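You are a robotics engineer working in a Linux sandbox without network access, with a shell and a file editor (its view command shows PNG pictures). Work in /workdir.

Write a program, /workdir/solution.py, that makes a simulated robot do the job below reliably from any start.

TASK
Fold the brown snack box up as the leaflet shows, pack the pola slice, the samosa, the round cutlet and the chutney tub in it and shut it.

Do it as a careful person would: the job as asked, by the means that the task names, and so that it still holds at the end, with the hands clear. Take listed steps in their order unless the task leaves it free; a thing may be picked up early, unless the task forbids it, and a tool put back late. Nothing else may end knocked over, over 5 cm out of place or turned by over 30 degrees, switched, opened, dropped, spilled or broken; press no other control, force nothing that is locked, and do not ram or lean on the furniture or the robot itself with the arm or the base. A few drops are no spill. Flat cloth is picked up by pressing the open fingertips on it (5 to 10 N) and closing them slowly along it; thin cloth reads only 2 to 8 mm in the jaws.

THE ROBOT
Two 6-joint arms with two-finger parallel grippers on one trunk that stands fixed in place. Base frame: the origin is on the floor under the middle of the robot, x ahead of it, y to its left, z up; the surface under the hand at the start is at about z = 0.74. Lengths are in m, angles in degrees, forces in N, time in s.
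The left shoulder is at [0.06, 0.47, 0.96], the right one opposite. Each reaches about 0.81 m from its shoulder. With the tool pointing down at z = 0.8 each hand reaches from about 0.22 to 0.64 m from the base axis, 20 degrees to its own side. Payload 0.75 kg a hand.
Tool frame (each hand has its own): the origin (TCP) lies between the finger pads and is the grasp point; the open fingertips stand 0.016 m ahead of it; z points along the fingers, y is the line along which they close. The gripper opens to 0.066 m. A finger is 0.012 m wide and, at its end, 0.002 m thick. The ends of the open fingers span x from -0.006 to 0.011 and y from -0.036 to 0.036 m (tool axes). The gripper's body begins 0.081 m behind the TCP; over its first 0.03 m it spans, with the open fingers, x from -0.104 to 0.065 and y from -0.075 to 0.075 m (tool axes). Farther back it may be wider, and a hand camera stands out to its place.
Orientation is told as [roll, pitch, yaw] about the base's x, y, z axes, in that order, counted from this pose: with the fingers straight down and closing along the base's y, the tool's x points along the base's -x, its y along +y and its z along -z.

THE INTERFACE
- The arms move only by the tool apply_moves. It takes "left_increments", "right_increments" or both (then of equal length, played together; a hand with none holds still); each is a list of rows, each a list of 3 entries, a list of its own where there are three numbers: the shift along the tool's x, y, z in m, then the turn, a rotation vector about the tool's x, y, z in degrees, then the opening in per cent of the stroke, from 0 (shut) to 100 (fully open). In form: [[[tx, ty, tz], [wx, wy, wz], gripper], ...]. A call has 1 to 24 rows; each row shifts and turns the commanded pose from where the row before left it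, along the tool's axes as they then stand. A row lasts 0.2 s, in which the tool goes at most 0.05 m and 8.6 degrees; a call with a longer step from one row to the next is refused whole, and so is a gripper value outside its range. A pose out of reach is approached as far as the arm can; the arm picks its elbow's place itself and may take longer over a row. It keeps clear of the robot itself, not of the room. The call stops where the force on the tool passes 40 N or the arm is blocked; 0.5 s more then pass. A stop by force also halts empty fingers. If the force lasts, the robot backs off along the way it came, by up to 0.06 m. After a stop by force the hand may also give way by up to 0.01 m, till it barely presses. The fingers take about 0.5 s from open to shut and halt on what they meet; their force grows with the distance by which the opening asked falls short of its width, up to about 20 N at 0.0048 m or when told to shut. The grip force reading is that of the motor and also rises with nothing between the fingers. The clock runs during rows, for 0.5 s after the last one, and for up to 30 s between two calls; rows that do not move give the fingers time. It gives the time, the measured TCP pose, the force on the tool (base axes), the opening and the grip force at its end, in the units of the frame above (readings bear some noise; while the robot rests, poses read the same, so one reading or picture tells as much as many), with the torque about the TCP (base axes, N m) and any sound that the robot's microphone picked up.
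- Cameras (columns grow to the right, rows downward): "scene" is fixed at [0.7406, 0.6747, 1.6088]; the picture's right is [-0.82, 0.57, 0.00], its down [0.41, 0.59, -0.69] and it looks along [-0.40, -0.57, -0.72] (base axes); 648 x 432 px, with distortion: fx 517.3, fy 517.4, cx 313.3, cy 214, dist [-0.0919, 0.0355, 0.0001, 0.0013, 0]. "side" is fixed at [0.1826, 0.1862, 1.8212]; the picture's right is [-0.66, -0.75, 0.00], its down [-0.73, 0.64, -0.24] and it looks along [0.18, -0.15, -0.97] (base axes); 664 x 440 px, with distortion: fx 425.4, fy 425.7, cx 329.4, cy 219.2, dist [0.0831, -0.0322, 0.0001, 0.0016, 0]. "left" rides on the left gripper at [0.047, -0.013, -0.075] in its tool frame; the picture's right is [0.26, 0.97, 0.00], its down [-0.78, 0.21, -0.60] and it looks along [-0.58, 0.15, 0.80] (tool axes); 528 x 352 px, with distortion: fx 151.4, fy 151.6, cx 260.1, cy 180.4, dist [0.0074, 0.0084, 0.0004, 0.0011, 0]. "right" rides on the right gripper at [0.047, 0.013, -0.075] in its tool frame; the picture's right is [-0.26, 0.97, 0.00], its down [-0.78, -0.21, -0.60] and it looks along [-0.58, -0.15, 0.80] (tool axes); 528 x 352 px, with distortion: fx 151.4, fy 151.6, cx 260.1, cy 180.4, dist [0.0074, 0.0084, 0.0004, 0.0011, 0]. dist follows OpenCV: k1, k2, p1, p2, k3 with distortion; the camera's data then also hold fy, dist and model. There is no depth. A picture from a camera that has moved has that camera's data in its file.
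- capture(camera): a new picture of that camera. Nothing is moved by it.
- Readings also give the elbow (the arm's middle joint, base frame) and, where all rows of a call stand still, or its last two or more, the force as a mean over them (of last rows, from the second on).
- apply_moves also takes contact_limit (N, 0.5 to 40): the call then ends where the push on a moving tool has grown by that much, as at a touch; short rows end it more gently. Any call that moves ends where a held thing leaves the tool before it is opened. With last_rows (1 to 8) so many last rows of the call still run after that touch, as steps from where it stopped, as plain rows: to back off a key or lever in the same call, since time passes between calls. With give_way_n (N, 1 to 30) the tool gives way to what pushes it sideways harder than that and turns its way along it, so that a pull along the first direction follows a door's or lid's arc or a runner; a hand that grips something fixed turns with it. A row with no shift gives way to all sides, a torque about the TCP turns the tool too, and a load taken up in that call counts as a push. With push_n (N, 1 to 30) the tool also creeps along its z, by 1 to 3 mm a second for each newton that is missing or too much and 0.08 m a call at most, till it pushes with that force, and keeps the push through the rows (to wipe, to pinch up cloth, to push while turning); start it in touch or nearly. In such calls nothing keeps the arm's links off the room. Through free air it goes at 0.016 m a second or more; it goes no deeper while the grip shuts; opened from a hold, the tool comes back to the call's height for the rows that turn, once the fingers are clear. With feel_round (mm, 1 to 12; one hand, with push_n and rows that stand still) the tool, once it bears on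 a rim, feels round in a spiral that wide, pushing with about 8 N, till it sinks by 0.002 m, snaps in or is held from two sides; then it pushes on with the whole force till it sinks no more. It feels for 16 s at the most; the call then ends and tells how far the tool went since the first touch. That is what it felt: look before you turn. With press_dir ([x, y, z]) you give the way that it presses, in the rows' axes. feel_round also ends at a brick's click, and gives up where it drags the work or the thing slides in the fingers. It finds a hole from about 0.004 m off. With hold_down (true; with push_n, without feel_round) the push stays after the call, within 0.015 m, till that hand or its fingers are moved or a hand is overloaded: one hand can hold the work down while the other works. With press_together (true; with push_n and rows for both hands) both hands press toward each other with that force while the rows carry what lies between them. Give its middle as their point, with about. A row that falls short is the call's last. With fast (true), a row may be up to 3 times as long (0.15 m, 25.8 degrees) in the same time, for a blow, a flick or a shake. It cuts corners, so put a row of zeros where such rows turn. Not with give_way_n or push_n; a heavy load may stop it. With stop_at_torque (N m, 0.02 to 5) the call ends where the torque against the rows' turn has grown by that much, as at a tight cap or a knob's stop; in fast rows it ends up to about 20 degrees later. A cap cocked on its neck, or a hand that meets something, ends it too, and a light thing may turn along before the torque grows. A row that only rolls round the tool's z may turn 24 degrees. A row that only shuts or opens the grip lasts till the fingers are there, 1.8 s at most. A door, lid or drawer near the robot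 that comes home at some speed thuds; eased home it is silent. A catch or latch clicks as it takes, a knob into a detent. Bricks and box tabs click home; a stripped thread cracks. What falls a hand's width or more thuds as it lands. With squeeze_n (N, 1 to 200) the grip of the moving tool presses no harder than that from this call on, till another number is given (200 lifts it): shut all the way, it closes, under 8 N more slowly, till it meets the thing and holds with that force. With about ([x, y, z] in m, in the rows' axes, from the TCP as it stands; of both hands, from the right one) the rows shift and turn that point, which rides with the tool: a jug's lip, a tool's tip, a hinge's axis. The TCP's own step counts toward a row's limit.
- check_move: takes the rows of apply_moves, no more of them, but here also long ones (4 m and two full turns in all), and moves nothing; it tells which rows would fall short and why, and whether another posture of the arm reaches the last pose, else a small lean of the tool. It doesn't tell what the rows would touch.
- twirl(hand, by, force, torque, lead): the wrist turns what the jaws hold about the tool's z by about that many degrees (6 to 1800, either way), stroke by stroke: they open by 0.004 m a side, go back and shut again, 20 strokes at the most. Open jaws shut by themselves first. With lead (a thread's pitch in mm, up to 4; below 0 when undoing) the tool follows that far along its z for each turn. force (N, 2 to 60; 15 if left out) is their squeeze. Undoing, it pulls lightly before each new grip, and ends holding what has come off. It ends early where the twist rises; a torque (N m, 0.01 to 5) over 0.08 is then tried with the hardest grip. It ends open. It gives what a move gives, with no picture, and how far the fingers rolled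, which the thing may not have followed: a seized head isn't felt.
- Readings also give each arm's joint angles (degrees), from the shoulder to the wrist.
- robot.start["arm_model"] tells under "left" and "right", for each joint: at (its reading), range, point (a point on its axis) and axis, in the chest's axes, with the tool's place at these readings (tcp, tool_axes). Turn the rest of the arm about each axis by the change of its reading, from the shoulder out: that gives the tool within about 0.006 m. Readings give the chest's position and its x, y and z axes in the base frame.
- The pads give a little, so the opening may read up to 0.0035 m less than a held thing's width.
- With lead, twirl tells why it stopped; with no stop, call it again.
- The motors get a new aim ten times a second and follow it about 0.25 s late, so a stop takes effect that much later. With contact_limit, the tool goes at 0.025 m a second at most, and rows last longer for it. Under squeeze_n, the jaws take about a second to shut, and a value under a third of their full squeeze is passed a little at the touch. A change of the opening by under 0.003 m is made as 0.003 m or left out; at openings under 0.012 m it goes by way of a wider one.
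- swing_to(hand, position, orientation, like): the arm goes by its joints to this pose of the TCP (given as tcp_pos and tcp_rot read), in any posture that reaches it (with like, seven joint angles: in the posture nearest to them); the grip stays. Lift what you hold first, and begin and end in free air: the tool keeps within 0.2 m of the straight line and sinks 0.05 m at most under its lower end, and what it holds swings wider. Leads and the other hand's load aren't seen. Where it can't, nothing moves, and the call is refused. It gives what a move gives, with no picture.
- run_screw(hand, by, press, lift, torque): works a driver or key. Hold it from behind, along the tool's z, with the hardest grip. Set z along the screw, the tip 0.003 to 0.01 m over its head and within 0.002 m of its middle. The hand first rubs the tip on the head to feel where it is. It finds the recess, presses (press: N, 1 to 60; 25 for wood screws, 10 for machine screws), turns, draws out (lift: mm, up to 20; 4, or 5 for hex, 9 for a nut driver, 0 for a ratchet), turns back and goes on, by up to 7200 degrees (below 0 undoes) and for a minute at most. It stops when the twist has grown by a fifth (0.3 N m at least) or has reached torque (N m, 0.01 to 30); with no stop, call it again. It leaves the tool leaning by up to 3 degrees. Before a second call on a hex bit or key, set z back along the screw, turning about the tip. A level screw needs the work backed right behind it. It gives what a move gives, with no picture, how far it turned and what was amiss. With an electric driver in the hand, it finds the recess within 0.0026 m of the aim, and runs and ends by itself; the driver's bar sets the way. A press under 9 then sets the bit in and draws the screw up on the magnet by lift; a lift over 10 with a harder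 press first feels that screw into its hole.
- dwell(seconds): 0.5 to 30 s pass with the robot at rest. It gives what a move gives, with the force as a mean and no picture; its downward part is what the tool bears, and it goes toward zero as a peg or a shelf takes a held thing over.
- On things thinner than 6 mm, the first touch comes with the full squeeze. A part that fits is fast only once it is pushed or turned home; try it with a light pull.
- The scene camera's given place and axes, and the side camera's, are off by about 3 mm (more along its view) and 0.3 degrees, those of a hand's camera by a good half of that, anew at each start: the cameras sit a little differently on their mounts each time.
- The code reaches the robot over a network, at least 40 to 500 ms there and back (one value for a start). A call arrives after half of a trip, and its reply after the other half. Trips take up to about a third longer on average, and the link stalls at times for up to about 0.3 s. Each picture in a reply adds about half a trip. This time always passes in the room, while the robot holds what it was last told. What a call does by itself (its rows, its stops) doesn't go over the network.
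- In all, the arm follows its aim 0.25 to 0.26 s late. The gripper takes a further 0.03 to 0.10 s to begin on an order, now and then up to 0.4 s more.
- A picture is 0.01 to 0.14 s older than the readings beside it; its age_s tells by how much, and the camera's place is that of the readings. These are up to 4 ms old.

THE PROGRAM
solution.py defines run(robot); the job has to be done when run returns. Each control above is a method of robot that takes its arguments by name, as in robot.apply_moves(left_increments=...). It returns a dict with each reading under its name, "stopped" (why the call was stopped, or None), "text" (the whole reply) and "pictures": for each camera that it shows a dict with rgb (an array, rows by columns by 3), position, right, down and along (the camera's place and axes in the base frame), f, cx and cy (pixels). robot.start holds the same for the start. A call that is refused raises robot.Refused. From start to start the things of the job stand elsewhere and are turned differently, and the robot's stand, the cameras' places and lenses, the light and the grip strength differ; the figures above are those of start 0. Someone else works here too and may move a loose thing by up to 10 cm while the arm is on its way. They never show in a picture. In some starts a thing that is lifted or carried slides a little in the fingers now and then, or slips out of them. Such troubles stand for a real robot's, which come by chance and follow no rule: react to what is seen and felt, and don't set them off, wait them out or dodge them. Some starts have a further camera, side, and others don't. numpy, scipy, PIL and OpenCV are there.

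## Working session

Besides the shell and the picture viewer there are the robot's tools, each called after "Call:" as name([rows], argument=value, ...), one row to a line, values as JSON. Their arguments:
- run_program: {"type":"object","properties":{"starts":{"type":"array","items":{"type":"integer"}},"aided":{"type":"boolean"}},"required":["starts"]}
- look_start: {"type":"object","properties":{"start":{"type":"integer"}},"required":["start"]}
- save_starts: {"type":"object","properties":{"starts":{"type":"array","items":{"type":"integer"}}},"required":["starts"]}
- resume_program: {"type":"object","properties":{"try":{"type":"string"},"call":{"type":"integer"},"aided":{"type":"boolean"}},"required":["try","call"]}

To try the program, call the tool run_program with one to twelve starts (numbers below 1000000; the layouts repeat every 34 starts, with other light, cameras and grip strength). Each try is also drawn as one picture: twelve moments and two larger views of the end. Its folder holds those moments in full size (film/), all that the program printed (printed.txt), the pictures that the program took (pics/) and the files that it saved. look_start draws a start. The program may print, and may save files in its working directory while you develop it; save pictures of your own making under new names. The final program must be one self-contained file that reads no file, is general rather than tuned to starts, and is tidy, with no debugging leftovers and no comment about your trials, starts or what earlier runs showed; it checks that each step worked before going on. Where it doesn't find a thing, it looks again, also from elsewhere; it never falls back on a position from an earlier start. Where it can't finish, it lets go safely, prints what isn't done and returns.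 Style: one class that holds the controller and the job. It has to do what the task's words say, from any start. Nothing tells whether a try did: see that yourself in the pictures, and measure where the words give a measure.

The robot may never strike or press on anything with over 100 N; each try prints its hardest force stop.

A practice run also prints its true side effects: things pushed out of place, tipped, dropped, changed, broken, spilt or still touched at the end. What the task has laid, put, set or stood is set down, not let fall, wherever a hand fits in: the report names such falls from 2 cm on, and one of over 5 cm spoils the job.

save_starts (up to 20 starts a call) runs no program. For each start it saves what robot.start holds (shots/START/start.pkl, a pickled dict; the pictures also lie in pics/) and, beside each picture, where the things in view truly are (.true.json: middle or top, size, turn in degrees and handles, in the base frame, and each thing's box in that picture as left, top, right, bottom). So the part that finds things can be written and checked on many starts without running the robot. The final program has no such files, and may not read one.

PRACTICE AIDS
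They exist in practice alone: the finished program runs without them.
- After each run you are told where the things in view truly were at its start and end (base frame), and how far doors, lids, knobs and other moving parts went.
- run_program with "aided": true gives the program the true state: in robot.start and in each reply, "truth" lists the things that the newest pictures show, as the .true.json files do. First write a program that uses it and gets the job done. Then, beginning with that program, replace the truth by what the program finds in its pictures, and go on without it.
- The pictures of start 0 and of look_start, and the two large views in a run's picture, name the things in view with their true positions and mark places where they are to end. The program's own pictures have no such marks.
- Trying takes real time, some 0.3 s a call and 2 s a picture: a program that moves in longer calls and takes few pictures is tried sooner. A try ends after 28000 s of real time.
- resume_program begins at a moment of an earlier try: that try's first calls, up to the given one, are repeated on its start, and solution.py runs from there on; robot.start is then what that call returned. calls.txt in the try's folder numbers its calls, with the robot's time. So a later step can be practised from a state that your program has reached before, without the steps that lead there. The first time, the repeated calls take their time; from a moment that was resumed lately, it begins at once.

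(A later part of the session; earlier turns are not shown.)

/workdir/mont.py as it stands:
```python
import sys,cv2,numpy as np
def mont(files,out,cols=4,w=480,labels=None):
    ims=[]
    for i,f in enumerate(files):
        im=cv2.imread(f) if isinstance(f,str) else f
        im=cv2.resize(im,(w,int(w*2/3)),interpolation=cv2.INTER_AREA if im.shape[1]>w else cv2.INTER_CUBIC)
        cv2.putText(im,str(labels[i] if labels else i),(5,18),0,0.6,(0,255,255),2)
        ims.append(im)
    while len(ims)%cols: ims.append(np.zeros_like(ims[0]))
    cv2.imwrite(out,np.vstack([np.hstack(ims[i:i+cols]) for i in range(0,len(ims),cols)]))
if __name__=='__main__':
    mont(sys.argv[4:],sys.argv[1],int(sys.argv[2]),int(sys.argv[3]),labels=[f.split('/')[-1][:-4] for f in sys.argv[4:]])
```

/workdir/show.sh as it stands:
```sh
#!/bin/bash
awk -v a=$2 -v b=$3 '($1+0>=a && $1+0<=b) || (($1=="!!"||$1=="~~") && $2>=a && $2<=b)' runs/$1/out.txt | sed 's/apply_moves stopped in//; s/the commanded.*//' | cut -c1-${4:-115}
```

```bash
cd /workdir; ./show.sh 148_start2047 660 800 170 | head -120
```

```text
662 seen pola slice 0.90 [ 0.562 -0.168  0.75 ] 112 r 175,-211,109 e -2,-1,-1 F -8,-5,-2 o 65.6 T=385,35,0
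670 again (array([ 0.   , -0.001,  0.   ]), -4, 0.9669150710105896) True r 180,-212,68 e 1,-1,0 F 7,2,0 o 65.6 
677 grip r 180,-213,26 e 0,0,-2 F -5,-1,0 o 37.6 
   !! 679  row 4 (right hand): the held thing left the tool; 
680 TROUBLE Failure('the right arm was stopped') l -87,566,261 e 0,0,0 F 0,0,0 o 66.0 
685 FIT 0.73 d 1,0 0.8 
687 FIT 0.84 d 2,-2 0.5 
690 seen pola slice 0.92 [ 0.564 -0.188  0.75 ] 104 r 176,-233,108 e 2,-4,-2 F -7,-3,1 o 66.0 
698 again (array([-0.001,  0.001,  0.   ]), -2, 0.9416471123695374) True r 178,-235,69 e 0,-1,0 F -6,-3,0 o 66.0 
705 grip r 178,-233,27 e 1,0,-1 F -1,0,3 o 37.6 
   !! 707  row 11 (right hand): the held thing left the tool; 
708 TROUBLE Failure('the right arm was stopped') l -85,566,261 e 0,0,0 F 1,-1,0 o 66.0 T=380,37,-1
713 FIT 0.70 d 2,-1 0.9 
715 FIT 0.81 d 2,-2 0.6 
718 seen pola slice 0.64 [ 0.444 -0.008  0.743] 248 r 58,-87,105 e 1,-2,2 F -5,-6,0 o 66.0 
718 TROUBLE Failure('the pola slice cannot be reached') l -90,562,261 e 0,0,0 F 1,1,-1 o 66.0 
721 FIT 0.71 d 1,-1 0.8 
723 FIT 0.80 d 2,-2 0.6 
726 seen pola slice 0.63 [ 0.444 -0.012  0.743] 88 r 61,-89,101 e 2,-1,-2 F -6,-7,-1 o 66.0 
732 seen samosa 0.79 [ 0.474 -0.186  0.75 ] 16 r 91,-225,108 e 1,0,-2 F -4,-2,0 o 66.0 
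738 again None True r 100,-230,68 e 0,-1,0 F 5,2,-1 o 66.0 
738 TROUBLE Failure('the samosa has moved') l -89,562,261 e 0,0,0 F 1,0,0 o 66.0 
741 FIT 0.72 d 2,-1 0.8 
743 FIT 0.83 d 2,-2 0.6 
746 seen samosa 0.81 [ 0.522 -0.158  0.75 ] 24 r 141,-185,109 e 2,-1,-1 F -7,-5,0 o 66.0 
752 again (array([0.001, 0.   , 0.   ]), -3, 0.8672928214073181) True r 149,-198,69 e -1,-1,1 F 3,2,-1 o 66.0 
756 grip r 151,-198,25 e 0,-1,-3 F -4,-2,2 o 44.2 
760 FIT 0.74 d 2,-2 0.8 
767 set r 42,33,25 e 2,2,5 F -4,-8,1 o 44.2 
771 seen samosa 0.91 [0.418 0.075 0.743] 104 r 23,2,113 e 2,-1,-2 F 4,7,0 o 66.0 
774 seen round cutlet 0.84 [ 0.398 -0.21   0.75 ] 0 r 12,-233,109 e 0,2,-1 F 3,3,-2 o 66.0 
780 again (array([0., 0., 0.]), 0, 0.8483775854110718) True r 21,-245,69 e -1,-1,0 F -1,-1,0 o 66.0 
784 grip r 20,-245,28 e -1,-1,-1 F -1,-1,4 o 48.0 
790 FIT 0.63 d 2,-1 0.9 
797 set r -45,41,21 e 0,2,0 F -2,-3,1 o 48.0 
```

```bash
cd /workdir; cat src/h_job.py; ls runs/148_start2047; ls runs/148_start2047/film
```

```text
    # ------------------------------------------------------------ the steps

    def raise_sides(self):
        for name, stage in (('far side', 'blank'), ('near side', 'sides')):
            if self.box[name] < 85:
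                self.fold_flap(name, 156, 85, stage)

    def turn_ears(self):
        for name, goal, least in (('far front ear', 154, 78), ('near front ear', 154, 78),
                                  ('far back ear', 163, 83), ('near back ear', 163, 83)):
            if self.box[name] < least:
                self.place_box('sides')
                self.turn_ear(name, goal)
            if self.box[name] < least:
                raise Failure(f'the {name} does not stay in')

    def crease_flange(self):
        self.fold_flap('inner', 55, 12, 'sides')

    def hold_at(self, stage):
        """Have the box at the place for a stage, held down by the left hand."""
        self.place_box(stage)
        if not self.arms['left'].load.any():
            self.hold_down('left', 0.04, 25)

    def raise_front(self):
        if self.box['front'] < 25 and self.box['top'] < 25:
            self.hold_at('lifting')
            self.lift_front()
            if self.box['front'] < 25:
                raise Failure('the front wall does not stay up')
        if self.box['top'] < 35:
            self.hold_at('front')
            self.crease_top()
        if self.box['top'] < 35:
            raise Failure('the top of the front wall is not creased')

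    def lock_front(self):
        if self.box['front'] < 84:
            self.hold_at('front')
            self.roll_front()
        self.lift_off('left')
        if self.box['front'] >= 84 and self.clicks < 2:
            self.press_front()
        if not self.clicks:
            self.unsure['front'] = HALF_ROLLED + ROLLED
            raise Failure('the tabs of the front wall have not clicked')
        self.box.update(LOCKED)

    def fold_lid_flaps(self):
        for name, goal, least in (('near wing', 160, 88), ('far wing', 160, 88), ('tuck', 98, 47)):
            if self.box[name] < least:
                self.fold_flap(name, goal, least, 'lid')

    def raise_back(self):
        if self.box['back'] < 20:
            self.fold_lid_flaps()
            self.place_box('lid')
            self.hold_down('right', -0.01, 18)
            self.raise_lid()
        if self.box['back'] < 20:
            self.may_be('near wing', 0, 105)
            raise Failure('the back wall does not stay up')

    def shut_lid(self):
        total = self.box['back'] + self.box['lid']
        if self.trouble and total < 100:
            self.place_box('packing')
        if total < 157:
            self.push_lid()
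        if total < 171 or not self.press_lid():
            self.tuck_in()
        self.recover()
        if self.box['back'] + self.box['lid'] < 175:
            raise Failure('the lid does not stay shut')

    def recover(self):
        """Clear the hands and see how things stand: first from afar, so that a hand can go over the box safely."""
        self.withdraw()
        if self.room is not None:
            unsure, clear = self.unsure, {camera: self.picture(camera) for camera in self.fixed}
            with contextlib.suppress(Failure):
                self.look(*self.fixed, **clear)
            self.unsure = unsure
            hand, y = ('right', -0.07) if self.box['back'] > 20 else ('left', 0)
            self.view_from(hand, self.at(0, y, 0), 0.17)
            self.look(hand, *self.fixed, **clear)

    def steps(self):
        """The steps in their order; each one goes on from whatever state the box is seen to be in."""
        return ([('finding the blank', self.survey), ('raising the sides', self.raise_sides),
                 ('turning the ears in', self.turn_ears), ('creasing the flange', self.crease_flange),
                 ('raising the front wall', self.raise_front), ('locking the front wall', self.lock_front),
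                 ('folding the flaps of the lid', self.fold_lid_flaps), ('raising the back wall', self.raise_back)]
                + [(f'packing the {name}', functools.partial(self.pack, name)) for name in FOODS]
                + [('shutting the lid', self.shut_lid)])

    def attempt(self, step, tries=7):
        """Do a step, again after each mishap; returns whether it has worked."""
        self.trouble, self.misses = None, 0
        for _ in range(tries):
            try:
                if self.trouble:
                    self.recover()
                step()
                return True
            except Exception as trouble:
                self.trouble = trouble
                self.misses += 'reach' in str(trouble)
                self.trace('left', f'TROUBLE {trouble!r}')
                if not isinstance(trouble, Failure):
                    self.drop_commands()
        return False

    def work(self):
        """Do the steps till one cannot be done, clear the hands and tell how it went."""
        steps = self.steps()
        while steps and self.attempt(steps[0][1]):
            steps.pop(0)
        self.withdraw()
        if steps:
            print(f'Stopped because {self.trouble}. Not done: {", ".join(what for what, _ in steps)}.')
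        else:
            print('The box is folded, packed and shut.')


def run(robot):
    BoxPacker(robot).work()
calls.txt
film
film.png
fit0005_0.jpg
fit0007_0.jpg
fit0009_0.jpg
fit0012_0.jpg
fit0014_0.jpg
fit0017_0.jpg
fit0019_0.jpg
fit0021_0.jpg
fit0023_0.jpg
fit0031_0.jpg
fit0041_0.jpg
fit0041_1.jpg
fit0044_0.jpg
fit0058_0.jpg
fit0058_1.jpg
fit0061_0.jpg
fit0071_0.jpg
fit0071_1.jpg
fit0074_0.jpg
fit0091_0.jpg
fit0091_1.jpg
fit0093_0.jpg
fit0097_0.jpg
fit0100_0.jpg
fit0119_0.jpg
fit0119_1.jpg
fit0122_0.jpg
fit0133_0.jpg
fit0133_1.jpg
fit0136_0.jpg
fit0149_0.jpg
fit0149_1.jpg
fit0152_0.jpg
fit0163_0.jpg
fit0163_1.jpg
fit0166_0.jpg
fit0180_0.jpg
fit0180_1.jpg
fit0183_0.jpg
fit0201_0.jpg
fit0201_1.jpg
fit0204_0.jpg
fit0211_0.jpg
fit0213_0.jpg
fit0221_0.jpg
fit0221_1.jpg
fit0223_0.jpg
fit0230_0.jpg
fit0232_0.jpg
fit0236_0.jpg
fit0239_0.jpg
fit0246_0.jpg
fit0248_0.jpg
fit0252_0.jpg
fit0255_0.jpg
fit0265_0.jpg
fit0265_1.jpg
fit0268_0.jpg
fit0282_0.jpg
fit0282_1.jpg
fit0285_0.jpg
fit0296_0.jpg
fit0296_1.jpg
fit0298_0.jpg
fit0302_0.jpg
fit0305_0.jpg
fit0309_0.jpg
fit0318_0.jpg
fit0318_1.jpg
fit0322_0.jpg
fit0322_1.jpg
fit0336_0.jpg
fit0339_0.jpg
fit0376_0.jpg
fit0381_0.jpg
fit0385_0.jpg
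fit0388_0.jpg
fit0403_0.jpg
fit0403_1.jpg
fit0406_0.jpg
fit0420_0.jpg
fit0420_1.jpg
fit0423_0.jpg
fit0436_0.jpg
fit0436_1.jpg
fit0439_0.jpg
fit0453_0.jpg
fit0453_1.jpg
fit0456_0.jpg
fit0475_0.jpg
fit0475_1.jpg
fit0478_0.jpg
fit0494_0.jpg
fit0494_1.jpg
fit0497_0.jpg
fit0511_0.jpg
fit0511_1.jpg
fit0514_0.jpg
fit0524_0.jpg
fit0524_1.jpg
fit0527_0.jpg
fit0541_0.jpg
fit0541_1.jpg
fit0544_0.jpg
fit0560_0.jpg
fit0560_1.jpg
fit0563_0.jpg
fit0580_0.jpg
fit0580_1.jpg
fit0583_0.jpg
fit0594_0.jpg
fit0594_1.jpg
fit0597_0.jpg
fit0611_0.jpg
fit0611_1.jpg
fit0614_0.jpg
fit0633_0.jpg
fit0633_1.jpg
fit0638_0.jpg
fit0643_0.jpg
fit0651_0.jpg
fit0651_1.jpg
fit0654_0.jpg
fit0658_0.jpg
fit0685_0.jpg
fit0687_0.jpg
fit0687_1.jpg
fit0713_0.jpg
fit0715_0.jpg
fit0715_1.jpg
fit0721_0.jpg
fit0723_0.jpg
fit0723_1.jpg
fit0741_0.jpg
fit0743_0.jpg
fit0743_1.jpg
fit0760_0.jpg
fit0790_0.jpg
fit0790_1.jpg
fit0819_0.jpg
fit0830_0.jpg
fit0850_0.jpg
fit0850_1.jpg
fit0897_0.jpg
fit0899_0.jpg
fit0899_1.jpg
fit0902_0.jpg
fit0904_0.jpg
fit0904_1.jpg
fit0906_0.jpg
fit0917_0.jpg
fit0919_0.jpg
fit0919_1.jpg
fit0922_0.jpg
fit0924_0.jpg
fit0924_1.jpg
fit0926_0.jpg
fit0936_0.jpg
fit0938_0.jpg
fit0938_1.jpg
fit0941_0.jpg
fit0943_0.jpg
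fit0943_1.jpg
fit0945_0.jpg
fit0955_0.jpg
fit0957_0.jpg
fit0957_1.jpg
fit0960_0.jpg
fit0962_0.jpg
fit0962_1.jpg
fit0964_0.jpg
fit0974_0.jpg
fit0976_0.jpg
fit0976_1.jpg
fit0979_0.jpg
fit0981_0.jpg
fit0981_1.jpg
fit0983_0.jpg
fit0993_0.jpg
fit0995_0.jpg
fit0995_1.jpg
fit0998_0.jpg
fit1000_0.jpg
fit1000_1.jpg
fit1002_0.jpg
fit1012_0.jpg
fit1014_0.jpg
fit1014_1.jpg
look0031.pkl
look0041.pkl
look0044.pkl
look0058.pkl
look0061.pkl
look0071.pkl
look0074.pkl
look0091.pkl
look0093.pkl
look0097.pkl
look0100.pkl
look0119.pkl
look0122.pkl
look0133.pkl
look0136.pkl
look0149.pkl
look0152.pkl
look0163.pkl
look0166.pkl
look0180.pkl
look0183.pkl
look0201.pkl
look0204.pkl
look0211.pkl
look0213.pkl
look0221.pkl
look0223.pkl
look0230.pkl
look0232.pkl
look0236.pkl
look0239.pkl
look0246.pkl
look0248.pkl
look0252.pkl
look0255.pkl
look0265.pkl
look0268.pkl
look0282.pkl
look0285.pkl
look0296.pkl
look0298.pkl
look0302.pkl
look0305.pkl
look0309.pkl
look0318.pkl
look0322.pkl
look0336.pkl
look0339.pkl
look0376.pkl
look0381.pkl
look0385.pkl
look0388.pkl
look0403.pkl
look0406.pkl
look0420.pkl
look0423.pkl
look0436.pkl
look0439.pkl
look0453.pkl
look0456.pkl
look0475.pkl
look0478.pkl
look0494.pkl
look0497.pkl
look0511.pkl
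look0514.pkl
look0524.pkl
look0527.pkl
look0541.pkl
look0544.pkl
look0560.pkl
look0563.pkl
look0580.pkl
look0583.pkl
look0594.pkl
look0597.pkl
look0611.pkl
look0614.pkl
look0633.pkl
look0638.pkl
look0643.pkl
look0651.pkl
look0654.pkl
look0658.pkl
look0685.pkl
look0687.pkl
look0713.pkl
look0715.pkl
look0721.pkl
look0723.pkl
look0741.pkl
look0743.pkl
look0760.pkl
look0790.pkl
look0819.pkl
look0830.pkl
look0850.pkl
look0897.pkl
look0899.pkl
look0902.pkl
look0904.pkl
look0906.pkl
look0917.pkl
look0919.pkl
look0922.pkl
look0924.pkl
look0926.pkl
look0936.pkl
look0938.pkl
look0941.pkl
look0943.pkl
look0945.pkl
look0955.pkl
look0957.pkl
look0960.pkl
look0962.pkl
look0964.pkl
look0974.pkl
look0976.pkl
look0979.pkl
look0981.pkl
look0983.pkl
look0993.pkl
look0995.pkl
look0998.pkl
look1000.pkl
look1002.pkl
look1012.pkl
look1014.pkl
out.txt
pics
printed.txt
solution.py
state201.pkl
state246.pkl
state27.pkl
state296.pkl
state336.pkl
state377.pkl
state633.pkl
state651.pkl
state726.pkl
state771.pkl
state801.pkl
state828.pkl
weak0850_0.jpg
weak0850_1.jpg
weak0897_0.jpg
weak0917_0.jpg
weak0922_0.jpg
weak0936_0.jpg
weak0941_0.jpg
weak0955_0.jpg
weak0960_0.jpg
weak0974_0.jpg
weak0993_0.jpg
weak0998_0.jpg
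weak1012_0.jpg
00_0s.png
01_161s.png
02_499s.png
03_659s.png
04_1033s.png
05_1290s.png
06_1361s.png
07_1485s.png
08_1749s.png
09_1825s.png
10_1905s.png
11_1965s.png
```

```bash
cd /workdir; ls runs/148_start2047/pics | awk -F_ '$1>=700 && $1<=730' | tr '\n' ' '; sed -n 675,712p runs/148_start2047/calls.txt | cut -c1-200; grep -n "FOODS" -A22 src/b_vision.py | head -120
```

```text
700_left.json 700_left.png 701_scene.json 701_scene.png 704_right.json 704_right.png 712_right.json 712_right.png 727_scene.json 727_scene.png 729_right.json 729_right.png 730_scene.json 730_scene.png 675 1270.6 s apply_moves
676 1272.0 s apply_moves
677 1276.0 s apply_moves
678 1277.1 s apply_moves
679 1279.5 s apply_moves
680 1280.9 s apply_moves
681 1283.7 s apply_moves
682 1284.6 s apply_moves
683 1285.6 s swing_to
684 1289.4 s apply_moves
685 1289.7 s capture
686 1293.5 s apply_moves
687 1293.8 s capture
688 1294.7 s capture
689 1297.2 s apply_moves
690 1297.5 s capture
691 1304.1 s apply_moves
692 1305.6 s apply_moves
693 1306.5 s apply_moves
694 1307.7 s apply_moves
695 1308.9 s apply_moves
696 1309.9 s apply_moves
697 1310.9 s apply_moves
698 1311.2 s capture
699 1312.7 s apply_moves
700 1313.7 s apply_moves
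701 1314.7 s apply_moves
702 1315.7 s apply_moves
703 1316.7 s apply_moves
704 1318.1 s apply_moves
705 1322.4 s apply_moves
706 1323.5 s apply_moves
707 1327.3 s apply_moves
708 1328.7 s apply_moves
709 1331.7 s apply_moves
710 1332.7 s apply_moves
711 1333.7 s swing_to
712 1338.2 s apply_moves
332:FOODS = {
333-    'pola slice': _food('yellow', 22, 360, np.r_[_ring(1.5, 3, -70, 140, (47, 0)), _ring(78, 5, 162.5, 35, (51, 0))],
334-                        [(way, -3, 0, 38) for way in (90, 98, 82)]),
335-    'samosa': _food('yellow', 19, 120,
336-                    np.concatenate([_ring(6, 5, a - 60, 120, _ring(21.5, 3)[a // 120]) for a in (0, 120, 240)]),
337-                    [(a, *_ring(5.3, 3)[a // 120], 45) for a in (0, 120, 240)]),
338-    'round cutlet': _food('red', 19, 1, _ring(24.5), [(a, 0, 0, 50) for a in range(0, 180, 15)]),
339-    'chutney tub': _food('green', 23, 1, _ring(23.5), [(a, 0, 0, 47) for a in range(0, 180, 15)]),
340-}
341-BOARD = TABLE + 0.01
342-
343-
344-def food_colour(view, food):
345-    """How much each pixel looks like this food, from 0 to 1; pale glare counts where it adjoins the full colour."""
346-    def likeness(glare):
347-        ramps = dict(yellow=[(yellow + glare - 0.1) / 0.1, (red + 0.3) / 0.06, (view['tan'] - 0.02) / 0.08],
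348-                     red=[(red - 0.04) / 0.07, (0.3 - yellow) / 0.08],
349-                     green=[(-0.33 - red) / 0.1, (yellow + 0.08) / 0.1])[food.colour]
350-        return np.prod(np.clip(ramps, 0, 1), 0).astype('f') * (view['hidden'] == 0)
351-
352-    red, yellow, light = against_wood(view)
353-    full, pale = likeness(0), likeness(0.5 * np.maximum(light - 0.35, 0))
354-    _, parts = cv2.connectedComponents((pale > 0.5).astype('u1'), connectivity=4)
--
360:    food = FOODS[name]
361-    points = np.concatenate([p[:2] + share * (food_outline(name, p, yaw) - p[:2]) for share in (0.2, 0.5, 0.8)])
362-    pixels = project(view, np.c_[points, np.full(len(points), p[2] + 0.9 * food.height)])[0][None]
363-    return sample(food_colour(view, food), pixels).mean()
364-
365-
366-def match_food(view, food, low, high, floor, step):
367-    """The best match of a food's outline between two corners: its score, place and turn."""
368-    half = int(0.07 / step)
369-    low, high = np.array(low[:2]) - half * step, np.array(high[:2]) + (half + 1) * step
370-    colour = sample(food_colour(view, food), ground_pixels(view, low, high, floor + 0.9 * food.height, step))
371-
372-    def best(food, colour):
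373-        found = []
374-        for yaw in range(0, food.period, 3 if step < 0.002 else 8):
375-            corners = (food.outline @ turn(Z, yaw)[:2, :2].T / step + half) * 16
376-            inside = cv2.fillConvexPoly(np.zeros((2 * half + 1,) * 2, 'u1'), corners.astype(np.int32), 1, shift=4)
377-            ring = (inside == 0) & (cv2.distanceTransform(1 - inside, cv2.DIST_L2, 5) < 0.016 / step)
378-            scores = cv2.matchTemplate(colour, ((inside - 0.6 * ring) / inside.sum()).astype('f'), cv2.TM_CCORR)
379-            found.append(cv2.minMaxLoc(scores)[1::2] + (yaw,))
380-        return max(found)
381-
382-    for _ in range(3):
--
385:        if all(best(rival, around)[0] < score for rival in FOODS.values()
386-               if rival.colour == food.colour and rival is not food):
387-            return SimpleNamespace(score=score, p=np.r_[low + (np.array([column, row]) + half) * step, floor], yaw=yaw)
388-        cv2.circle(colour, (column + half, row + half), int(0.04 / step), 0, -1)
389-    return SimpleNamespace(score=0.0, p=np.r_[low, floor], yaw=0)
390-
391-
392-def food_outline(name, p, yaw):
393-    """The outline of a food that lies at this place and turn."""
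394:    return p[:2] + FOODS[name].outline @ turn(Z, yaw)[:2, :2].T
395-
396-
397-def gap(outline, points):
398-    """The least distance of points from an outline, negative inside it."""
399-    return min((-cv2.pointPolygonTest(outline.astype('f') * 1000, tuple(point[:2] * 1000), True) / 1000
400-                for point in points), default=1.0)
401-
402-
```

```bash
cd /workdir; ls runs/148_start2047/pics | grep png | awk -F_ '$1>=715 && $1<=760' | tr '\n' ' '; python3 mont.py v/m.png 2 700 runs/148_start2047/fit0715_0.jpg runs/148_start2047/fit0723_0.jpg runs/148_start2047/fit0760_0.jpg runs/148_start2047/fit0790_0.jpg; sed -n 1,400p src/d_control.py | grep -n "def travel" -A48
```

```text
727_scene.png 729_right.png 730_scene.png 732_right.png 740_right.png 755_scene.png 757_right.png 758_scene.png 760_right.png 166:    def travel(self, hand, p, R, opening=None, least=0.085, level=False):
167-        """Go to a pose by the joints, over the top of everything; level keeps a load flat."""
168-        arm = self.arms[hand]
169-        goal = posture(arm, self.above(hand, p, R, least), R, 8)
170-        if goal is None:
171-            raise Failure(f'the {hand} arm cannot reach {np.round(p, 3)}')
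172-        if not self.arms[OTHER[hand]].load.any() and abs(p[1]) < 0.4:
173-            self.park(OTHER[hand])
174-        here, facing = self.aimed(hand)
175-        rows = self.path_rows(hand, [dict(p=self.above(hand, here, facing, least), load=np.zeros(6))])
176-        if arm.adrift:
177-            self.play(hand, rows)
178-            self.sync(hand)
179-            rows = []
180-        start, arm.trim = arm.aim, np.zeros(6)
181-        count = int(np.degrees(abs(goal - start) / [4.5, 5, 6, 7, 7, 8]).max()) + 1
182-        for t in np.arange(1, count + 1) / count:
183-            q = start + t * (goal - start)
184-            point, axes = true_pose(arm, q)
185-            point[2] = max(point[2], self.headroom(point, least))
186-            upright = spin(np.cross(axes @ unit(facing[2] + t * (R[2] - facing[2])), Z)) @ axes
187-            for wish in [upright] * level + [axes]:
188-                raised, miss = joints_for(arm, point, wish, q)
189-                if miss < 0.01:
190-                    q = raised
191-                    break
192-            rows += self.rows_to(hand, q, arm.opening if opening is None else opening, np.zeros(6))
193-        self.play(hand, rows)
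194-        if np.linalg.norm(self.aimed(hand)[0] - p) > 0.001:
195-            self.follow(hand, [dict(p=p, R=R)])
196-
197-    def park(self, hand):
198-        """Take a hand out of the other one's way and out of the cameras' sight of the box."""
199-        if np.linalg.norm(self.pose(hand)[0] - PARKED[hand]) > 0.03:
200-            self.travel(hand, PARKED[hand], DOWN, STROKE, 0.12)
201-
202-    def settle(self, hand, within=0.0012, tries=4):
203-        """In free air, work off what the joints still miss of their aim."""
204-        arm = self.arms[hand]
205-        for _ in range(tries):
206-            miss = arm.aim - arm.q
207-            if np.linalg.norm(self.pose(hand)[0] - self.aimed(hand)[0]) < within and abs(miss).max() < 0.008:
208-                break
209-            off = abs(miss) > np.radians(0.06)
210-            onward = off & (miss * arm.heading > 0)
211-            arm.trim = arm.trim + miss * np.where(onward, 1, 0.3 * off)
212-            arm.heading = np.where(off & ~onward, np.sign(miss), arm.heading)
213-            self.play(hand, self.rows_to(hand, arm.aim, arm.opening, arm.load))
214-
```

View /workdir/v/m.png

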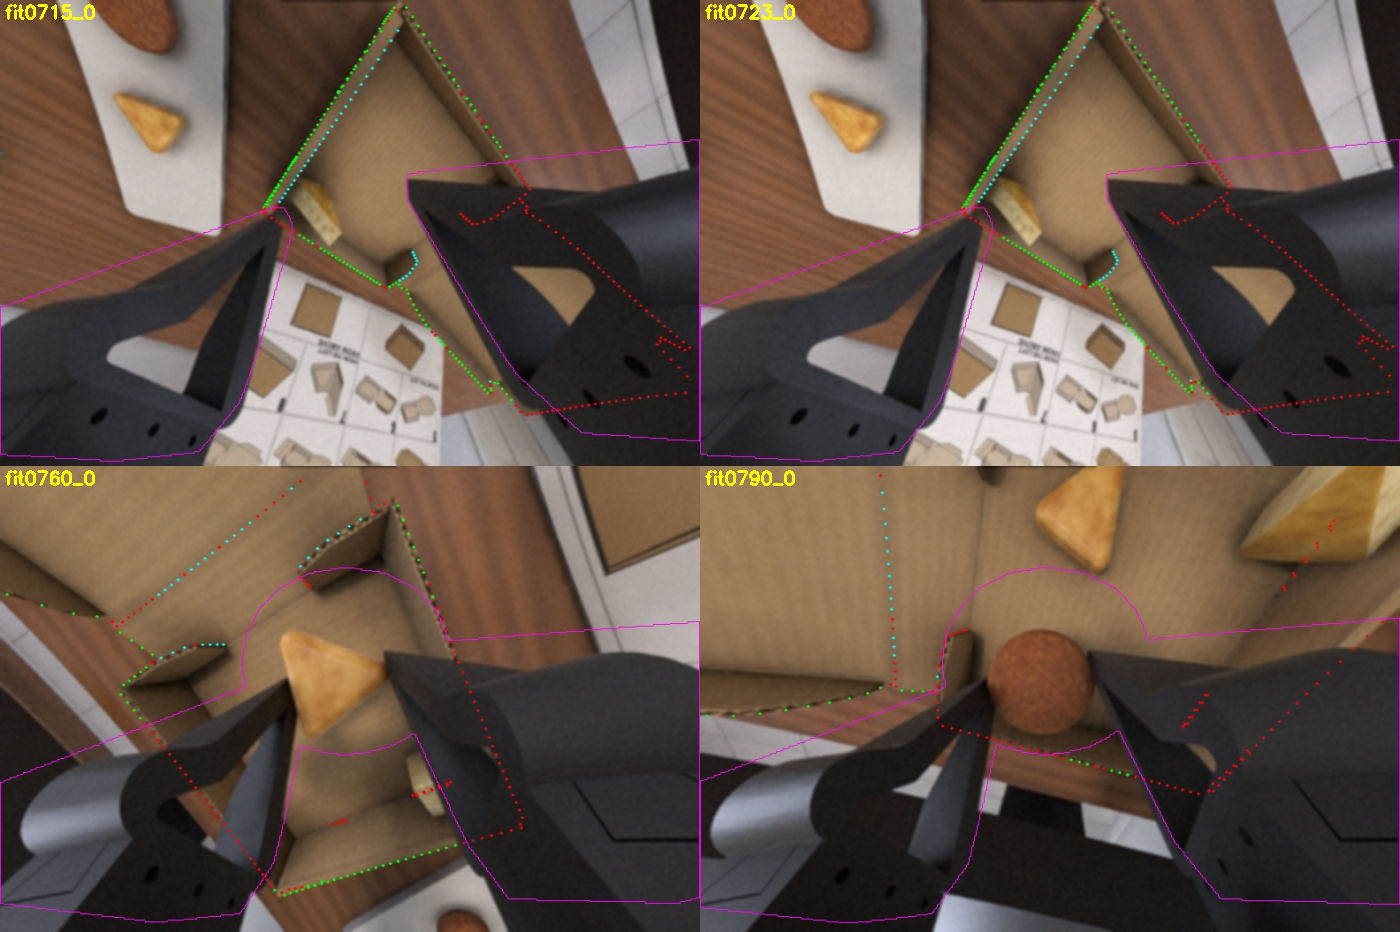

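```bash
cd /workdir; grep -l "held thing left" runs/1[2-4]*/out.txt 2>/dev/null | while read f; do echo "$f: $(grep 'held thing left' $f | awk '{printf "%s(row %s) ", $2, $4}')"; done | tail -30; ls runs/1[2-4]*/out.txt | wc -l; cat res.sh; cat fresh.sh; cat lab.py 2>/dev/null | head -150
```

```text
runs/137_start1038/out.txt: 412(row stopped) 423(row stopped) 428(row stopped) 433(row stopped) 870(row stopped) 
runs/137_start1039/out.txt: 456(row stopped) 466(row stopped) 473(row stopped) 
runs/137_start1040/out.txt: 414(row stopped) 419(row stopped) 424(row stopped) 428(row stopped) 
runs/137_start1041/out.txt: 454(row stopped) 
runs/137_start1045/out.txt: 533(row stopped) 537(row stopped) 538(row stopped) 542(row stopped) 
runs/138_start1024/out.txt: 853(row stopped) 
runs/141_start1033/out.txt: 435(row stopped) 440(row stopped) 445(row stopped) 736(row stopped) 765(row stopped) 950(row stopped) 954(row stopped) 958(row stopped) 
runs/141_start1037/out.txt: 451(row stopped) 456(row stopped) 462(row stopped) 946(row stopped) 
runs/141_start1042/out.txt: 455(row stopped) 460(row stopped) 465(row stopped) 912(row stopped) 913(row stopped) 
runs/141_start1043/out.txt: 426(row stopped) 431(row stopped) 435(row stopped) 439(row stopped) 443(row stopped) 447(row stopped) 451(row stopped) 655(row stopped) 
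runs/141_start1044/out.txt: 419(row stopped) 424(row stopped) 429(row stopped) 
runs/141_start1046/out.txt: 182(row stopped) 427(row stopped) 432(row stopped) 862(row stopped) 863(row stopped) 
runs/141_start1047/out.txt: 413(row stopped) 418(row stopped) 423(row stopped) 428(row stopped) 904(row stopped) 909(row stopped) 913(row stopped) 
runs/141_start1048/out.txt: 381(row stopped) 386(row stopped) 390(row stopped) 394(row stopped) 
runs/141_start1049/out.txt: 395(row stopped) 400(row stopped) 405(row stopped) 410(row stopped) 879(row stopped) 884(row stopped) 
runs/141_start1050/out.txt: 383(row stopped) 388(row stopped) 392(row stopped) 396(row stopped) 
runs/141_start1051/out.txt: 435(row stopped) 440(row stopped) 445(row stopped) 621(row stopped) 891(row stopped) 
runs/141_start1052/out.txt: 420(row stopped) 433(row stopped) 439(row stopped) 
runs/148_start2023/out.txt: 371(row stopped) 376(row stopped) 381(row stopped) 385(row stopped) 389(row stopped) 393(row stopped) 397(row stopped) 401(row stopped) 405(row stopped) 409(row stopped) 443(row stopped) 456(row stopped) 873(row stopped) 878(row stopped) 
runs/148_start2035/out.txt: 409(row stopped) 
runs/148_start2042/out.txt: 722(row stopped) 
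runs/148_start2043/out.txt: 410(row stopped) 415(row stopped) 420(row stopped) 
runs/148_start2044/out.txt: 405(row stopped) 406(row stopped) 575(row stopped) 830(row stopped) 
runs/148_start2045/out.txt: 416(row stopped) 421(row stopped) 426(row stopped) 880(row stopped) 
runs/148_start2046/out.txt: 469(row stopped) 474(row stopped) 479(row stopped) 923(row stopped) 
runs/148_start2047/out.txt: 363(row stopped) 679(row stopped) 707(row stopped) 868(row stopped) 872(row stopped) 876(row stopped) 
runs/148_start2048/out.txt: 384(row stopped) 389(row stopped) 394(row stopped) 547(row stopped) 
runs/148_start2049/out.txt: 375(row stopped) 380(row stopped) 385(row stopped) 390(row stopped) 837(row stopped) 
runs/148_start2050/out.txt: 424(row stopped) 438(row stopped) 443(row stopped) 623(row stopped) 
runs/148_start2051/out.txt: 423(row stopped) 428(row stopped) 433(row stopped) 594(row stopped) 
90
#!/bin/bash
# usage: res.sh upto tries  -> solution.py resumes from a dump
cat > /workdir/solution.py <<EOT
import sys; sys.path.insert(0,'/workdir')
from lab import *
def run(robot):
    s=Lab(robot,*which(robot)); s.go($1,${2:-3})
EOT
#!/bin/bash
cat > /workdir/solution.py <<EOT
import sys; sys.path.insert(0,'/workdir')
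from lab import *
def run(robot):
    Lab(robot).go($1,${2:-3})
EOT
import os,sys,pickle,glob,time,traceback
exec(compile(''.join(open(f).read() for f in sorted(glob.glob('/workdir/src/[a-y]_*.py'))),'ALL','exec'))
np.set_printoptions(precision=4,suppress=True,linewidth=220)
TN={'front':'front wall','top':'wall top','inner':'inner wall','back':'back wall','lid':'lid','tuck':'lid flap','near side':'left side','far side':'right side','near front ear':'left front ear','far front ear':'right front ear','near back ear':'left back ear','far back ear':'right back ear','near wing':'left lid wing','far wing':'right lid wing'}
def I(v): return ','.join(str(int(round(x))) for x in v)
def short(k): return ''.join(w[0] for w in k.split()) if ' ' in k else k
def draw(view,box,scale=1):
    im=cv2.resize(view['rgb'].clip(0,255).astype('u1')[...,::-1],None,fx=scale,fy=scale,interpolation=cv2.INTER_CUBIC)
    r=visible_rims(view,panel_frames(box))
    if len(r['index']):
        off,cl=find_edges(view,r,3)
        for p,b,o,c in zip(r['pixel'],r['bare'],off,cl):
            col=((0,255,0) if b else (255,255,0)) if c>.3 and abs(o)<1.6 else (0,0,255)
            cv2.circle(im,tuple(np.round(((p+.5)*scale-.5)*16).astype(int)),int(14*scale**.5),col,-1,cv2.LINE_AA,4)
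    cs,_=cv2.findContours(cv2.resize(view['hidden'],None,fx=scale,fy=scale).astype('u1'),0,2); cv2.drawContours(im,cs,-1,(255,0,255),1)
    return im
class Spy:
    def __init__(s,robot):
        s.r=robot; s.start=robot.start; s.Refused=robot.Refused; s.T={}; s.n=0; s.up(robot.start); s.pics=[]
    def up(s,r):
        for t in r.get('truth') or []: s.T[t['name'].replace('brown snack box','').strip()]=t
    def __getattr__(s,k):
        def f(**kw):
            r=getattr(s.r,k)(**kw); s.up(r); s.n+=1
            if k=='capture': s.pics.append((kw['camera'],r['pictures'][kw['camera']]))
            if r.get('stopped') or 'out of reach' in r['text']: print('   !!',s.n,k,str(r.get('stopped'))[:(260 if 'held' in str(r.get('stopped')) else 90)],[l[20:260] for l in r['text'].split('\n') if 'reach' in l])
            snd=[l for l in r['text'].split('\n') if 'heard' in l]
            if snd: print('   ~~',s.n,snd)
            return r
        return f
class Lab(BoxPacker):
    def __init__(s,robot,run=None,n=0):
        sys.stdout=open('out.txt','w',buffering=1); s.spy=s.robot=Spy(robot); s.k=0; s.done=0; s.last={}; s.t0=time.time()
        if run: s.load(run,n)
        else: super().__init__(s.spy)
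    def tbox(s,box=None):
        T=s.spy.T; b=dict(box or s.box or flat_box(0,0,0))
        if '' in T: b['p']=np.array(T['']['centre'][:2]+[.7415]); b['R']=turn(Z,T['']['yaw'])
        for k,n in TN.items():
            if n in T: b[k]=T[n]['now']
        return b
    def ang(s):
        T=s.spy.T
        if '' not in T: return ''
        b=T['']; now={short(k):T[n]['now'] for k,n in TN.items() if n in T}; now['T']=np.array(b['centre'][:2]+[b['yaw']/1e3])*1e3; now['tilt']=b['tilt']
        ch=[k for k in now if np.max(abs(now[k]-s.last.get(k,0)))>.9]; s.last.update({k:now[k] for k in ch})
        return ' '.join(f"{k}={I(np.atleast_1d(now[k]))}" for k in ch)
    def trace(s,h,tag=''):
        if s.box is None: return print(tag)
        r=s.reading; p,R=s.pose(h); a,A=s.aimed(h); Rb=s.box['R']
        print(f"{s.spy.n:3d} {tag} {h[0]}",I(Rb.T@(p-s.at(0,0,0))*1e3),'e',I(Rb.T@(p-a)*1e3),'F',I(Rb.T@r[h+'_wrist_force']),'o',round(r[h+'_opening']*1e3,1),s.ang())
        if 'TROUBLE' in tag and 'stopped' not in tag: print('   ',' < '.join(f.name for f in traceback.extract_tb(sys.exc_info()[2])[::-1][:4]))
    show=trace
    def check(s,fit):
        if fit.share<.6: print(f'   weak {fit.share:.2f} views {len(fit.views)}'); [cv2.imwrite(f'weak{s.spy.n:04d}_{i}.jpg',draw(v,fit.box,1.5)) for i,v in enumerate(fit.views)]
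    def accept(s,fit):
        old=s.box or fit.box; super().accept(fit); b=s.box; t=s.tbox()
        if s.room is None or not hasattr(s,'bias'): s.bias=b['p']-t['p']
        bad=(np.linalg.norm((b['p']-t['p']-s.bias)[:2])>.0045 or any(abs(b[k]-t[k])>6 for k in s.unsure) or fit.share<.55) and '' in s.spy.T
        print(f"{s.spy.n:3d} {'BADFIT' if bad else 'FIT'} {fit.share:.2f} d",I((b['p']-t['p']-s.bias)[:2]*1e3),round(yaw_of(b['R'])-yaw_of(t['R']),1),' '.join(f"{short(k)}={b[k]:.0f}/{t[k]:.0f}"+'!'*int(abs(b[k]-t[k])>5) for k in CREASES if k in s.unsure or (abs(b[k]-t[k])>9 and '' in s.spy.T) or abs(b[k]-old[k])>4))
        for i,v in enumerate(fit.views): cv2.imwrite(f'fit{s.spy.n:04d}_{i}.jpg',draw(v,b,1.5))
    def look(s,*c,**k):
        st=s.state(); s.spy.pics=[]
        try: return super().look(*c,**k)
        finally: pickle.dump((st,{k:v for k,v in s.reading.items() if k!='pictures'},c,s.spy.pics,s.tbox()),open(f'look{s.spy.n:04d}.pkl','wb'))
    def state(s):
        d={k:v for k,v in s.__dict__.items() if k not in('robot','spy','reading','room','t0')}
        if s.room is not None: d['room_']=[c.cell_contents for c in s.room.__closure__]
        return pickle.dumps(dict(d,TT=s.spy.T))
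    def setstate(s,b):
        s.fallen=False; s.__dict__.update(pickle.loads(b)); s.room=None
        if hasattr(s,'room_'):
            low,room,step=s.room_; s.room=lambda points: sample(room,(points[...,:2]-low)/step)
    def dump(s):
        open(f'state{s.spy.n}.pkl','wb').write(s.state()); print('dump',s.spy.n,'step',s.done,f'real {time.time()-s.t0:.0f}s')
    def load(s,run,n):
        s.setstate(open(glob.glob(f'/workdir/runs/{run}*/state{n}.pkl')[0],'rb').read()); s.spy.T=s.TT; s.spy.up(s.spy.start); c=s.clicks; s.note(s.spy.start); s.clicks=c; s.spy.n=n
    def go(s,upto=99,tries=3):
        steps=s.steps()
        while s.done<min(upto,len(steps)):
            print('==',steps[s.done][0])
            if not s.attempt(steps[s.done][1],tries): print('GAVE UP'); break
            s.done+=1; s.dump()
        if s.done==len(steps): s.withdraw(); print('DONE')
def which(robot):
    t=robot.start['time']; best=[]
    for f in sorted(glob.glob('/workdir/runs/*/state*.pkl'))[::-1]:
        d,n=f.split('/')[-2],int(f.split('state')[-1][:-4])
        try: l=[x for x in open(f'/workdir/runs/{d}/calls.txt') if x.startswith(f'{n} ')]
        except OSError: continue
        if l: best.append((abs(float(l[0].split()[1])-t),d,n))
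    e,d,n=min(best,key=lambda b:b[0]); assert e<.8,(e,d,n,t)
    return d,n
```

```bash
cd /workdir; sed -n 1,165p src/d_control.py
```

```text
# ---------------------------------------------------------------- the job

OTHER = dict(left='right', right='left')
PARKED = dict(left=np.array([0.3, 0.6, 1.0]), right=np.array([0.3, -0.45, 1.0]))
CURLED = 113            # how far the tuck is folded as it goes in
LOCKED = dict({name: 89.6 for name in CREASES if 'side' in name or 'front' in name}, top=78.5, inner=100.5)
HALF_ROLLED = [dict(front=wall, top=min(0.6 * fold, 52), inner=max(0.4 * fold, fold - 52))
               for wall in range(20, 70, 4) for fold in range(28, 133, 8)]
ROLLED = [dict(front=wall, top=76, inner=102) for wall in (85, 89)]
LID_FOLDS = [dict(back=back, lid=lid) for back in range(7, 90, 8)
             for lid in np.arange(-2, 183 - back, 2.5) if lid < 110]
SPOTS = [(0.039, 0.041), (0.028, 0.03), (-0.041, 0.041), (0.041, -0.04), (-0.04, -0.04), (-0.05, 0.03), (0.03, -0.05),
         (-0.05, -0.05), (0, 0.045), (0.045, 0), (0, -0.045), (-0.045, 0), (0, 0)]

# For each stage: the least x of the box's middle, how far that must be from the table's edge, the range of its y, how
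# far before it the table must be free, and points of the box with the hand that works there and its longest reach.
STAGES = {
    'blank': (0.35, 0.05, (0.0, 0.24), 0, [('left', 0.0965, 0, 0.55)]),
    'sides': (0.4, 0.105, (0.0, 0.28), 0, [('left', 0.0965, -0.145, 0.575)]),
    'lifting': (0.365, 0.06, (0.0, 0.2), 0.2, [('right', 0, -0.1, 0.56), ('left', 0, 0.04, 0.58)]),
    'front': (0.365, 0.06, (0.0, 0.2), 0.16, [('right', 0, -0.1, 0.555), ('left', 0, 0.04, 0.58)]),
    'lid': (0.387, 0.1, (0.05, 0.2), 0, [('left', 0.11, 0.25, 0.54), ('right', 0, -0.01, 0.66)]),
    'packing': (0.375, 0.06, (0.02, 0.2), 0.125, [('right', 0.04, 0.04, 0.665), ('left', 0, 0.02, 0.6)]),
}


class Failure(Exception):
    """A step that could not be done."""


class BoxPacker:
    """Moves the arms, keeps track of the box and does the job step by step."""

    # Where the errors of each arm and fixed camera stand in the covariance self.doubt, after those of the box.
    PARTS = dict(left=slice(BOX_SIZE, BOX_SIZE + 18), right=slice(BOX_SIZE + 18, BOX_SIZE + 36),
                 scene=slice(BOX_SIZE + 36, BOX_SIZE + 42), side=slice(BOX_SIZE + 42, BOX_SIZE + 48))

    def __init__(self, robot):
        self.robot = robot
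        self.arms = {hand: make_arm(robot.start, hand) for hand in HANDS}
        self.fixed = {name: np.zeros(6) for name in ('scene', 'side') if name in robot.start['pictures']}
        self.doubt = np.diag(np.r_[np.zeros(BOX_SIZE), ARM_DOUBT, ARM_DOUBT, ([0.004] * 3 + [0.005] * 3) * 2] ** 2)
        self.box = self.table_edge = self.room = self.trouble = None
        self.unsure = {}            # crease -> the folds that it may have by now
        self.packed = {}            # food -> its outline in the box's frame
        self.misses = 0             # how often a pose of the present step was out of reach
        self.clicks, self.fallen = 0, False
        self.note(robot.start)
        for arm in self.arms.values():
            arm.aim = arm.q

    # ------------------------------------------------------------ moving

    def note(self, reply):
        """Take over the readings of a reply, and count the clicks heard."""
        self.reading = reply
        self.clicks += sum(line.count('click') for line in reply['text'].splitlines() if line.startswith('heard'))
        for hand, arm in self.arms.items():
            arm.q, _ = inverse(arm, np.array(reply[hand + '_tcp_pos']), from_rpy(reply[hand + '_tcp_rot']),
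                               np.radians(reply[hand + '_joint angles'])[JOINTS])

    def pose(self, hand):
        """Where the tool is."""
        return true_pose(self.arms[hand], self.arms[hand].q)

    def aimed(self, hand):
        """Where the tool was last sent."""
        return true_pose(self.arms[hand], self.arms[hand].aim)

    def sync(self, hand):
        """Make the robot's commanded pose known again; the hand must be in free air."""
        arm = self.arms[hand]
        p, R, _, _ = forward(arm, arm.q - give(arm, arm.q, np.zeros(6)))
        angles = Rotation.from_matrix(R @ DOWN).as_euler('xyz', degrees=True)
        self.note(self.robot.swing_to(hand=hand, position=p.tolist(), orientation=angles.tolist(),
                                      like=self.reading[hand + '_joint angles']))
        arm.command, arm.aim, arm.heading, arm.trim, arm.load = (p, R), arm.q, np.zeros(6), np.zeros(6), np.zeros(6)
        arm.adrift = False

    def rows_to(self, hand, q, opening, load):
        """Rows that bring the joints to q, with their friction and their give made up for."""
        arm = self.arms[hand]
        arm.heading = np.clip(arm.heading + (q - arm.aim) / np.radians(0.06), -1, 1)
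        arm.aim, arm.opening, arm.load = q, opening, load
        p, R, _, _ = forward(arm, q - give(arm, q, load) + LAG * arm.heading + arm.trim)
        here, facing = arm.command
        twist = rotvec(facing.T @ R)
        count = int(max(np.linalg.norm(p - here) / 0.048, np.degrees(np.linalg.norm(twist)) / 8.4)) + 1
        arm.command = p, R
        return [[((facing @ spin(twist * i / count)).T @ (p - here) / count).tolist(),
                 np.degrees(twist / count).tolist(), float(np.clip(100 * opening / STROKE, 0, 100))]
                for i in range(count)]

    def play(self, hand, rows, **options):
        """Send rows to the robot; a stop is a failure."""
        for first in range(0, len(rows), 24):
            self.note(self.robot.apply_moves(**{hand + '_increments': rows[first:first + 24]}, **options))
            if self.reading['stopped'] or 'out of reach' in self.reading['text']:
                self.drop_commands()
                raise Failure(f'the {hand} arm was stopped')

    def drop_commands(self):
        """After a stop the robot goes on from where the tools are."""
        for hand, arm in self.arms.items():
            arm.command, arm.adrift, arm.opening = forward(arm, arm.q)[:2], True, self.reading[hand + '_opening']
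            arm.aim, arm.heading, arm.trim, arm.load = arm.q, np.zeros(6), np.zeros(6), np.zeros(6)

    def path_rows(self, hand, stops, speed=0.15, rate=35):
        """Rows along straight lines through stops: dicts of p, R, opening and load, each kept if left out."""
        arm, rows = self.arms[hand], []
        before = dict(vars(arm))
        for stop in stops:
            (here, facing), load = self.aimed(hand), arm.load
            p, R = stop.get('p', here), stop.get('R', facing)
            twist = rotvec(R @ facing.T)
            count = int(max(np.linalg.norm(p - here) / speed, np.degrees(np.linalg.norm(twist)) / rate) / 0.2) + 1
            count = max(count, stop.get('rows', 1))
            for t in np.arange(1, count + 1) / count:
                q, miss = joints_for(arm, here + t * (p - here), spin(t * twist) @ facing, arm.aim)
                if miss > 0.004:
                    vars(arm).update(before)
                    raise Failure(f'the {hand} arm cannot reach {np.round(p, 3)}')
                rows += self.rows_to(hand, q, stop.get('opening', arm.opening),
                                     load + t * (stop.get('load', load) - load))
        return rows

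    def follow(self, hand, stops, speed=0.15, rate=35, **options):
        self.play(hand, self.path_rows(hand, stops, speed, rate), **options)

    def keep_on(self, hand, stop, via=(), speed=0.05, **options):
        """Go to a stop in touch with the card, also if that slips in the jaws, which ends the effort of both hands."""
        other = OTHER[hand]
        before = {each: dict(zip('pR', self.aimed(each)), load=arm.load, opening=arm.opening, rows=1 if via else 2)
                  for each, arm in self.arms.items()}
        for tries_left in range(7, -1, -1):
            try:
                if self.arms[hand].adrift:
                    if before[other]['load'].any():
                        self.sync(other)
                        self.follow(other, [before[other]])
                    self.sync(hand)
                    via = via and [dict(load=before[hand]['load'], rows=2)]
                return self.follow(hand, [*via, {**before[hand], **stop}], speed, **options)
            except Failure:
                if not (tries_left and 'left the tool' in str(self.reading['stopped'])):
                    raise

    def headroom(self, p, least):
        """The height at which a tool over p is clear of the card and of all else that lies on the table."""
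        if self.box is None:
            return TABLE + least
        card = card_points(self.box)
        off = np.maximum(np.linalg.norm(card[:, :2] - p[:2], axis=1) - 0.08, 0)
        return max(TABLE + least, (card[:, 2] - off).max() + 0.033)

    def above(self, hand, p, R, least):
        """The point over p that has headroom, drawn toward the shoulder as far as the reach demands."""
        arm = self.arms[hand]
        high = np.r_[p[:2], max(p[2], self.headroom(p, least))]
        for _ in range(12):
            if high[0] < 0.3 or posture(arm, high, R, 12) is not None:
                break
            high = high + 0.005 * unit((arm.points[1] - high) * [1, 1, 0])
        return high
```

```bash
cd /workdir; python3 - <<'E'
import glob,re,collections
cnt=collections.Counter()
for f in sorted(glob.glob('runs/*/out.txt')):
    run=int(f.split('/')[1].split('_')[0])
    if run<100: continue
    L=open(f).read().split('\n'); food=None
    for i,l in enumerate(L):
        if l.startswith('=='): food=l[15:] if 'packing' in l else None
        if food and ' grip ' in l: cnt[food]+=1; g=l
        if food and ('left the tool' in l or 'not in the fingers' in l):
            print(f.split('/')[1],food,'|',g[:3],g.split(' o ')[1][:5],'|',l.strip()[:75])
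print(cnt)
E
```

```text
124_start31 pola slice | 691 38.0  | !! 693 apply_moves stopped in row 8 (right hand): the held thing left the t
127_start11 pola slice | 755 35.2  | !! 757 apply_moves stopped in row 4 (right hand): the held thing left the t
127_start20 samosa | 827 43.9  | !! 837 apply_moves stopped in row 3 (right hand): the held thing left the t
128_start23 pola slice | 726 33.7  | !! 728 apply_moves stopped in row 4 (right hand): the held thing left the t
128_start26 pola slice | 757 34.1  | !! 759 apply_moves stopped in row 4 (right hand): the held thing left the t
128_start26 pola slice | 789 35.0  | !! 791 apply_moves stopped in row 4 (right hand): the held thing left the t
128_start30 pola slice | 737 33.5  | !! 739 apply_moves stopped in row 4 (right hand): the held thing left the t
128_start32 pola slice | 793 33.1  | !! 795 apply_moves stopped in row 7 (right hand): the held thing left the t
128_start32 pola slice | 825 36.4  | !! 827 apply_moves stopped in row 4 (right hand): the held thing left the t
128_start32 pola slice | 855 34.2  | !! 857 apply_moves stopped in row 4 (right hand): the held thing left the t
128_start32 round cutlet | 953 48.9  | !! 955 apply_moves stopped in row 13 (right hand): the held thing left the 
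128_start32 round cutlet | 986 44.3  | !! 987 apply_moves stopped in row 4 (right hand): the held thing left the t
128_start6 pola slice | 723 36.0  | !! 725 apply_moves stopped in row 4 (right hand): the held thing left the t
141_start1033 pola slice | 734 38.0  | !! 736 apply_moves stopped in row 6 (right hand): the held thing left the t
141_start1033 pola slice | 763 39.4  | !! 765 apply_moves stopped in row 5 (right hand): the held thing left the t
148_start2042 pola slice | 720 37.3  | !! 722 apply_moves stopped in row 5 (right hand): the held thing left the t
148_start2047 pola slice | 677 37.6  | !! 679 apply_moves stopped in row 4 (right hand): the held thing left the t
148_start2047 pola slice | 705 37.6  | !! 707 apply_moves stopped in row 11 (right hand): the held thing left the 
Counter({'pola slice': 153, 'round cutlet': 70, 'samosa': 66, 'chutney tub': 66})
```

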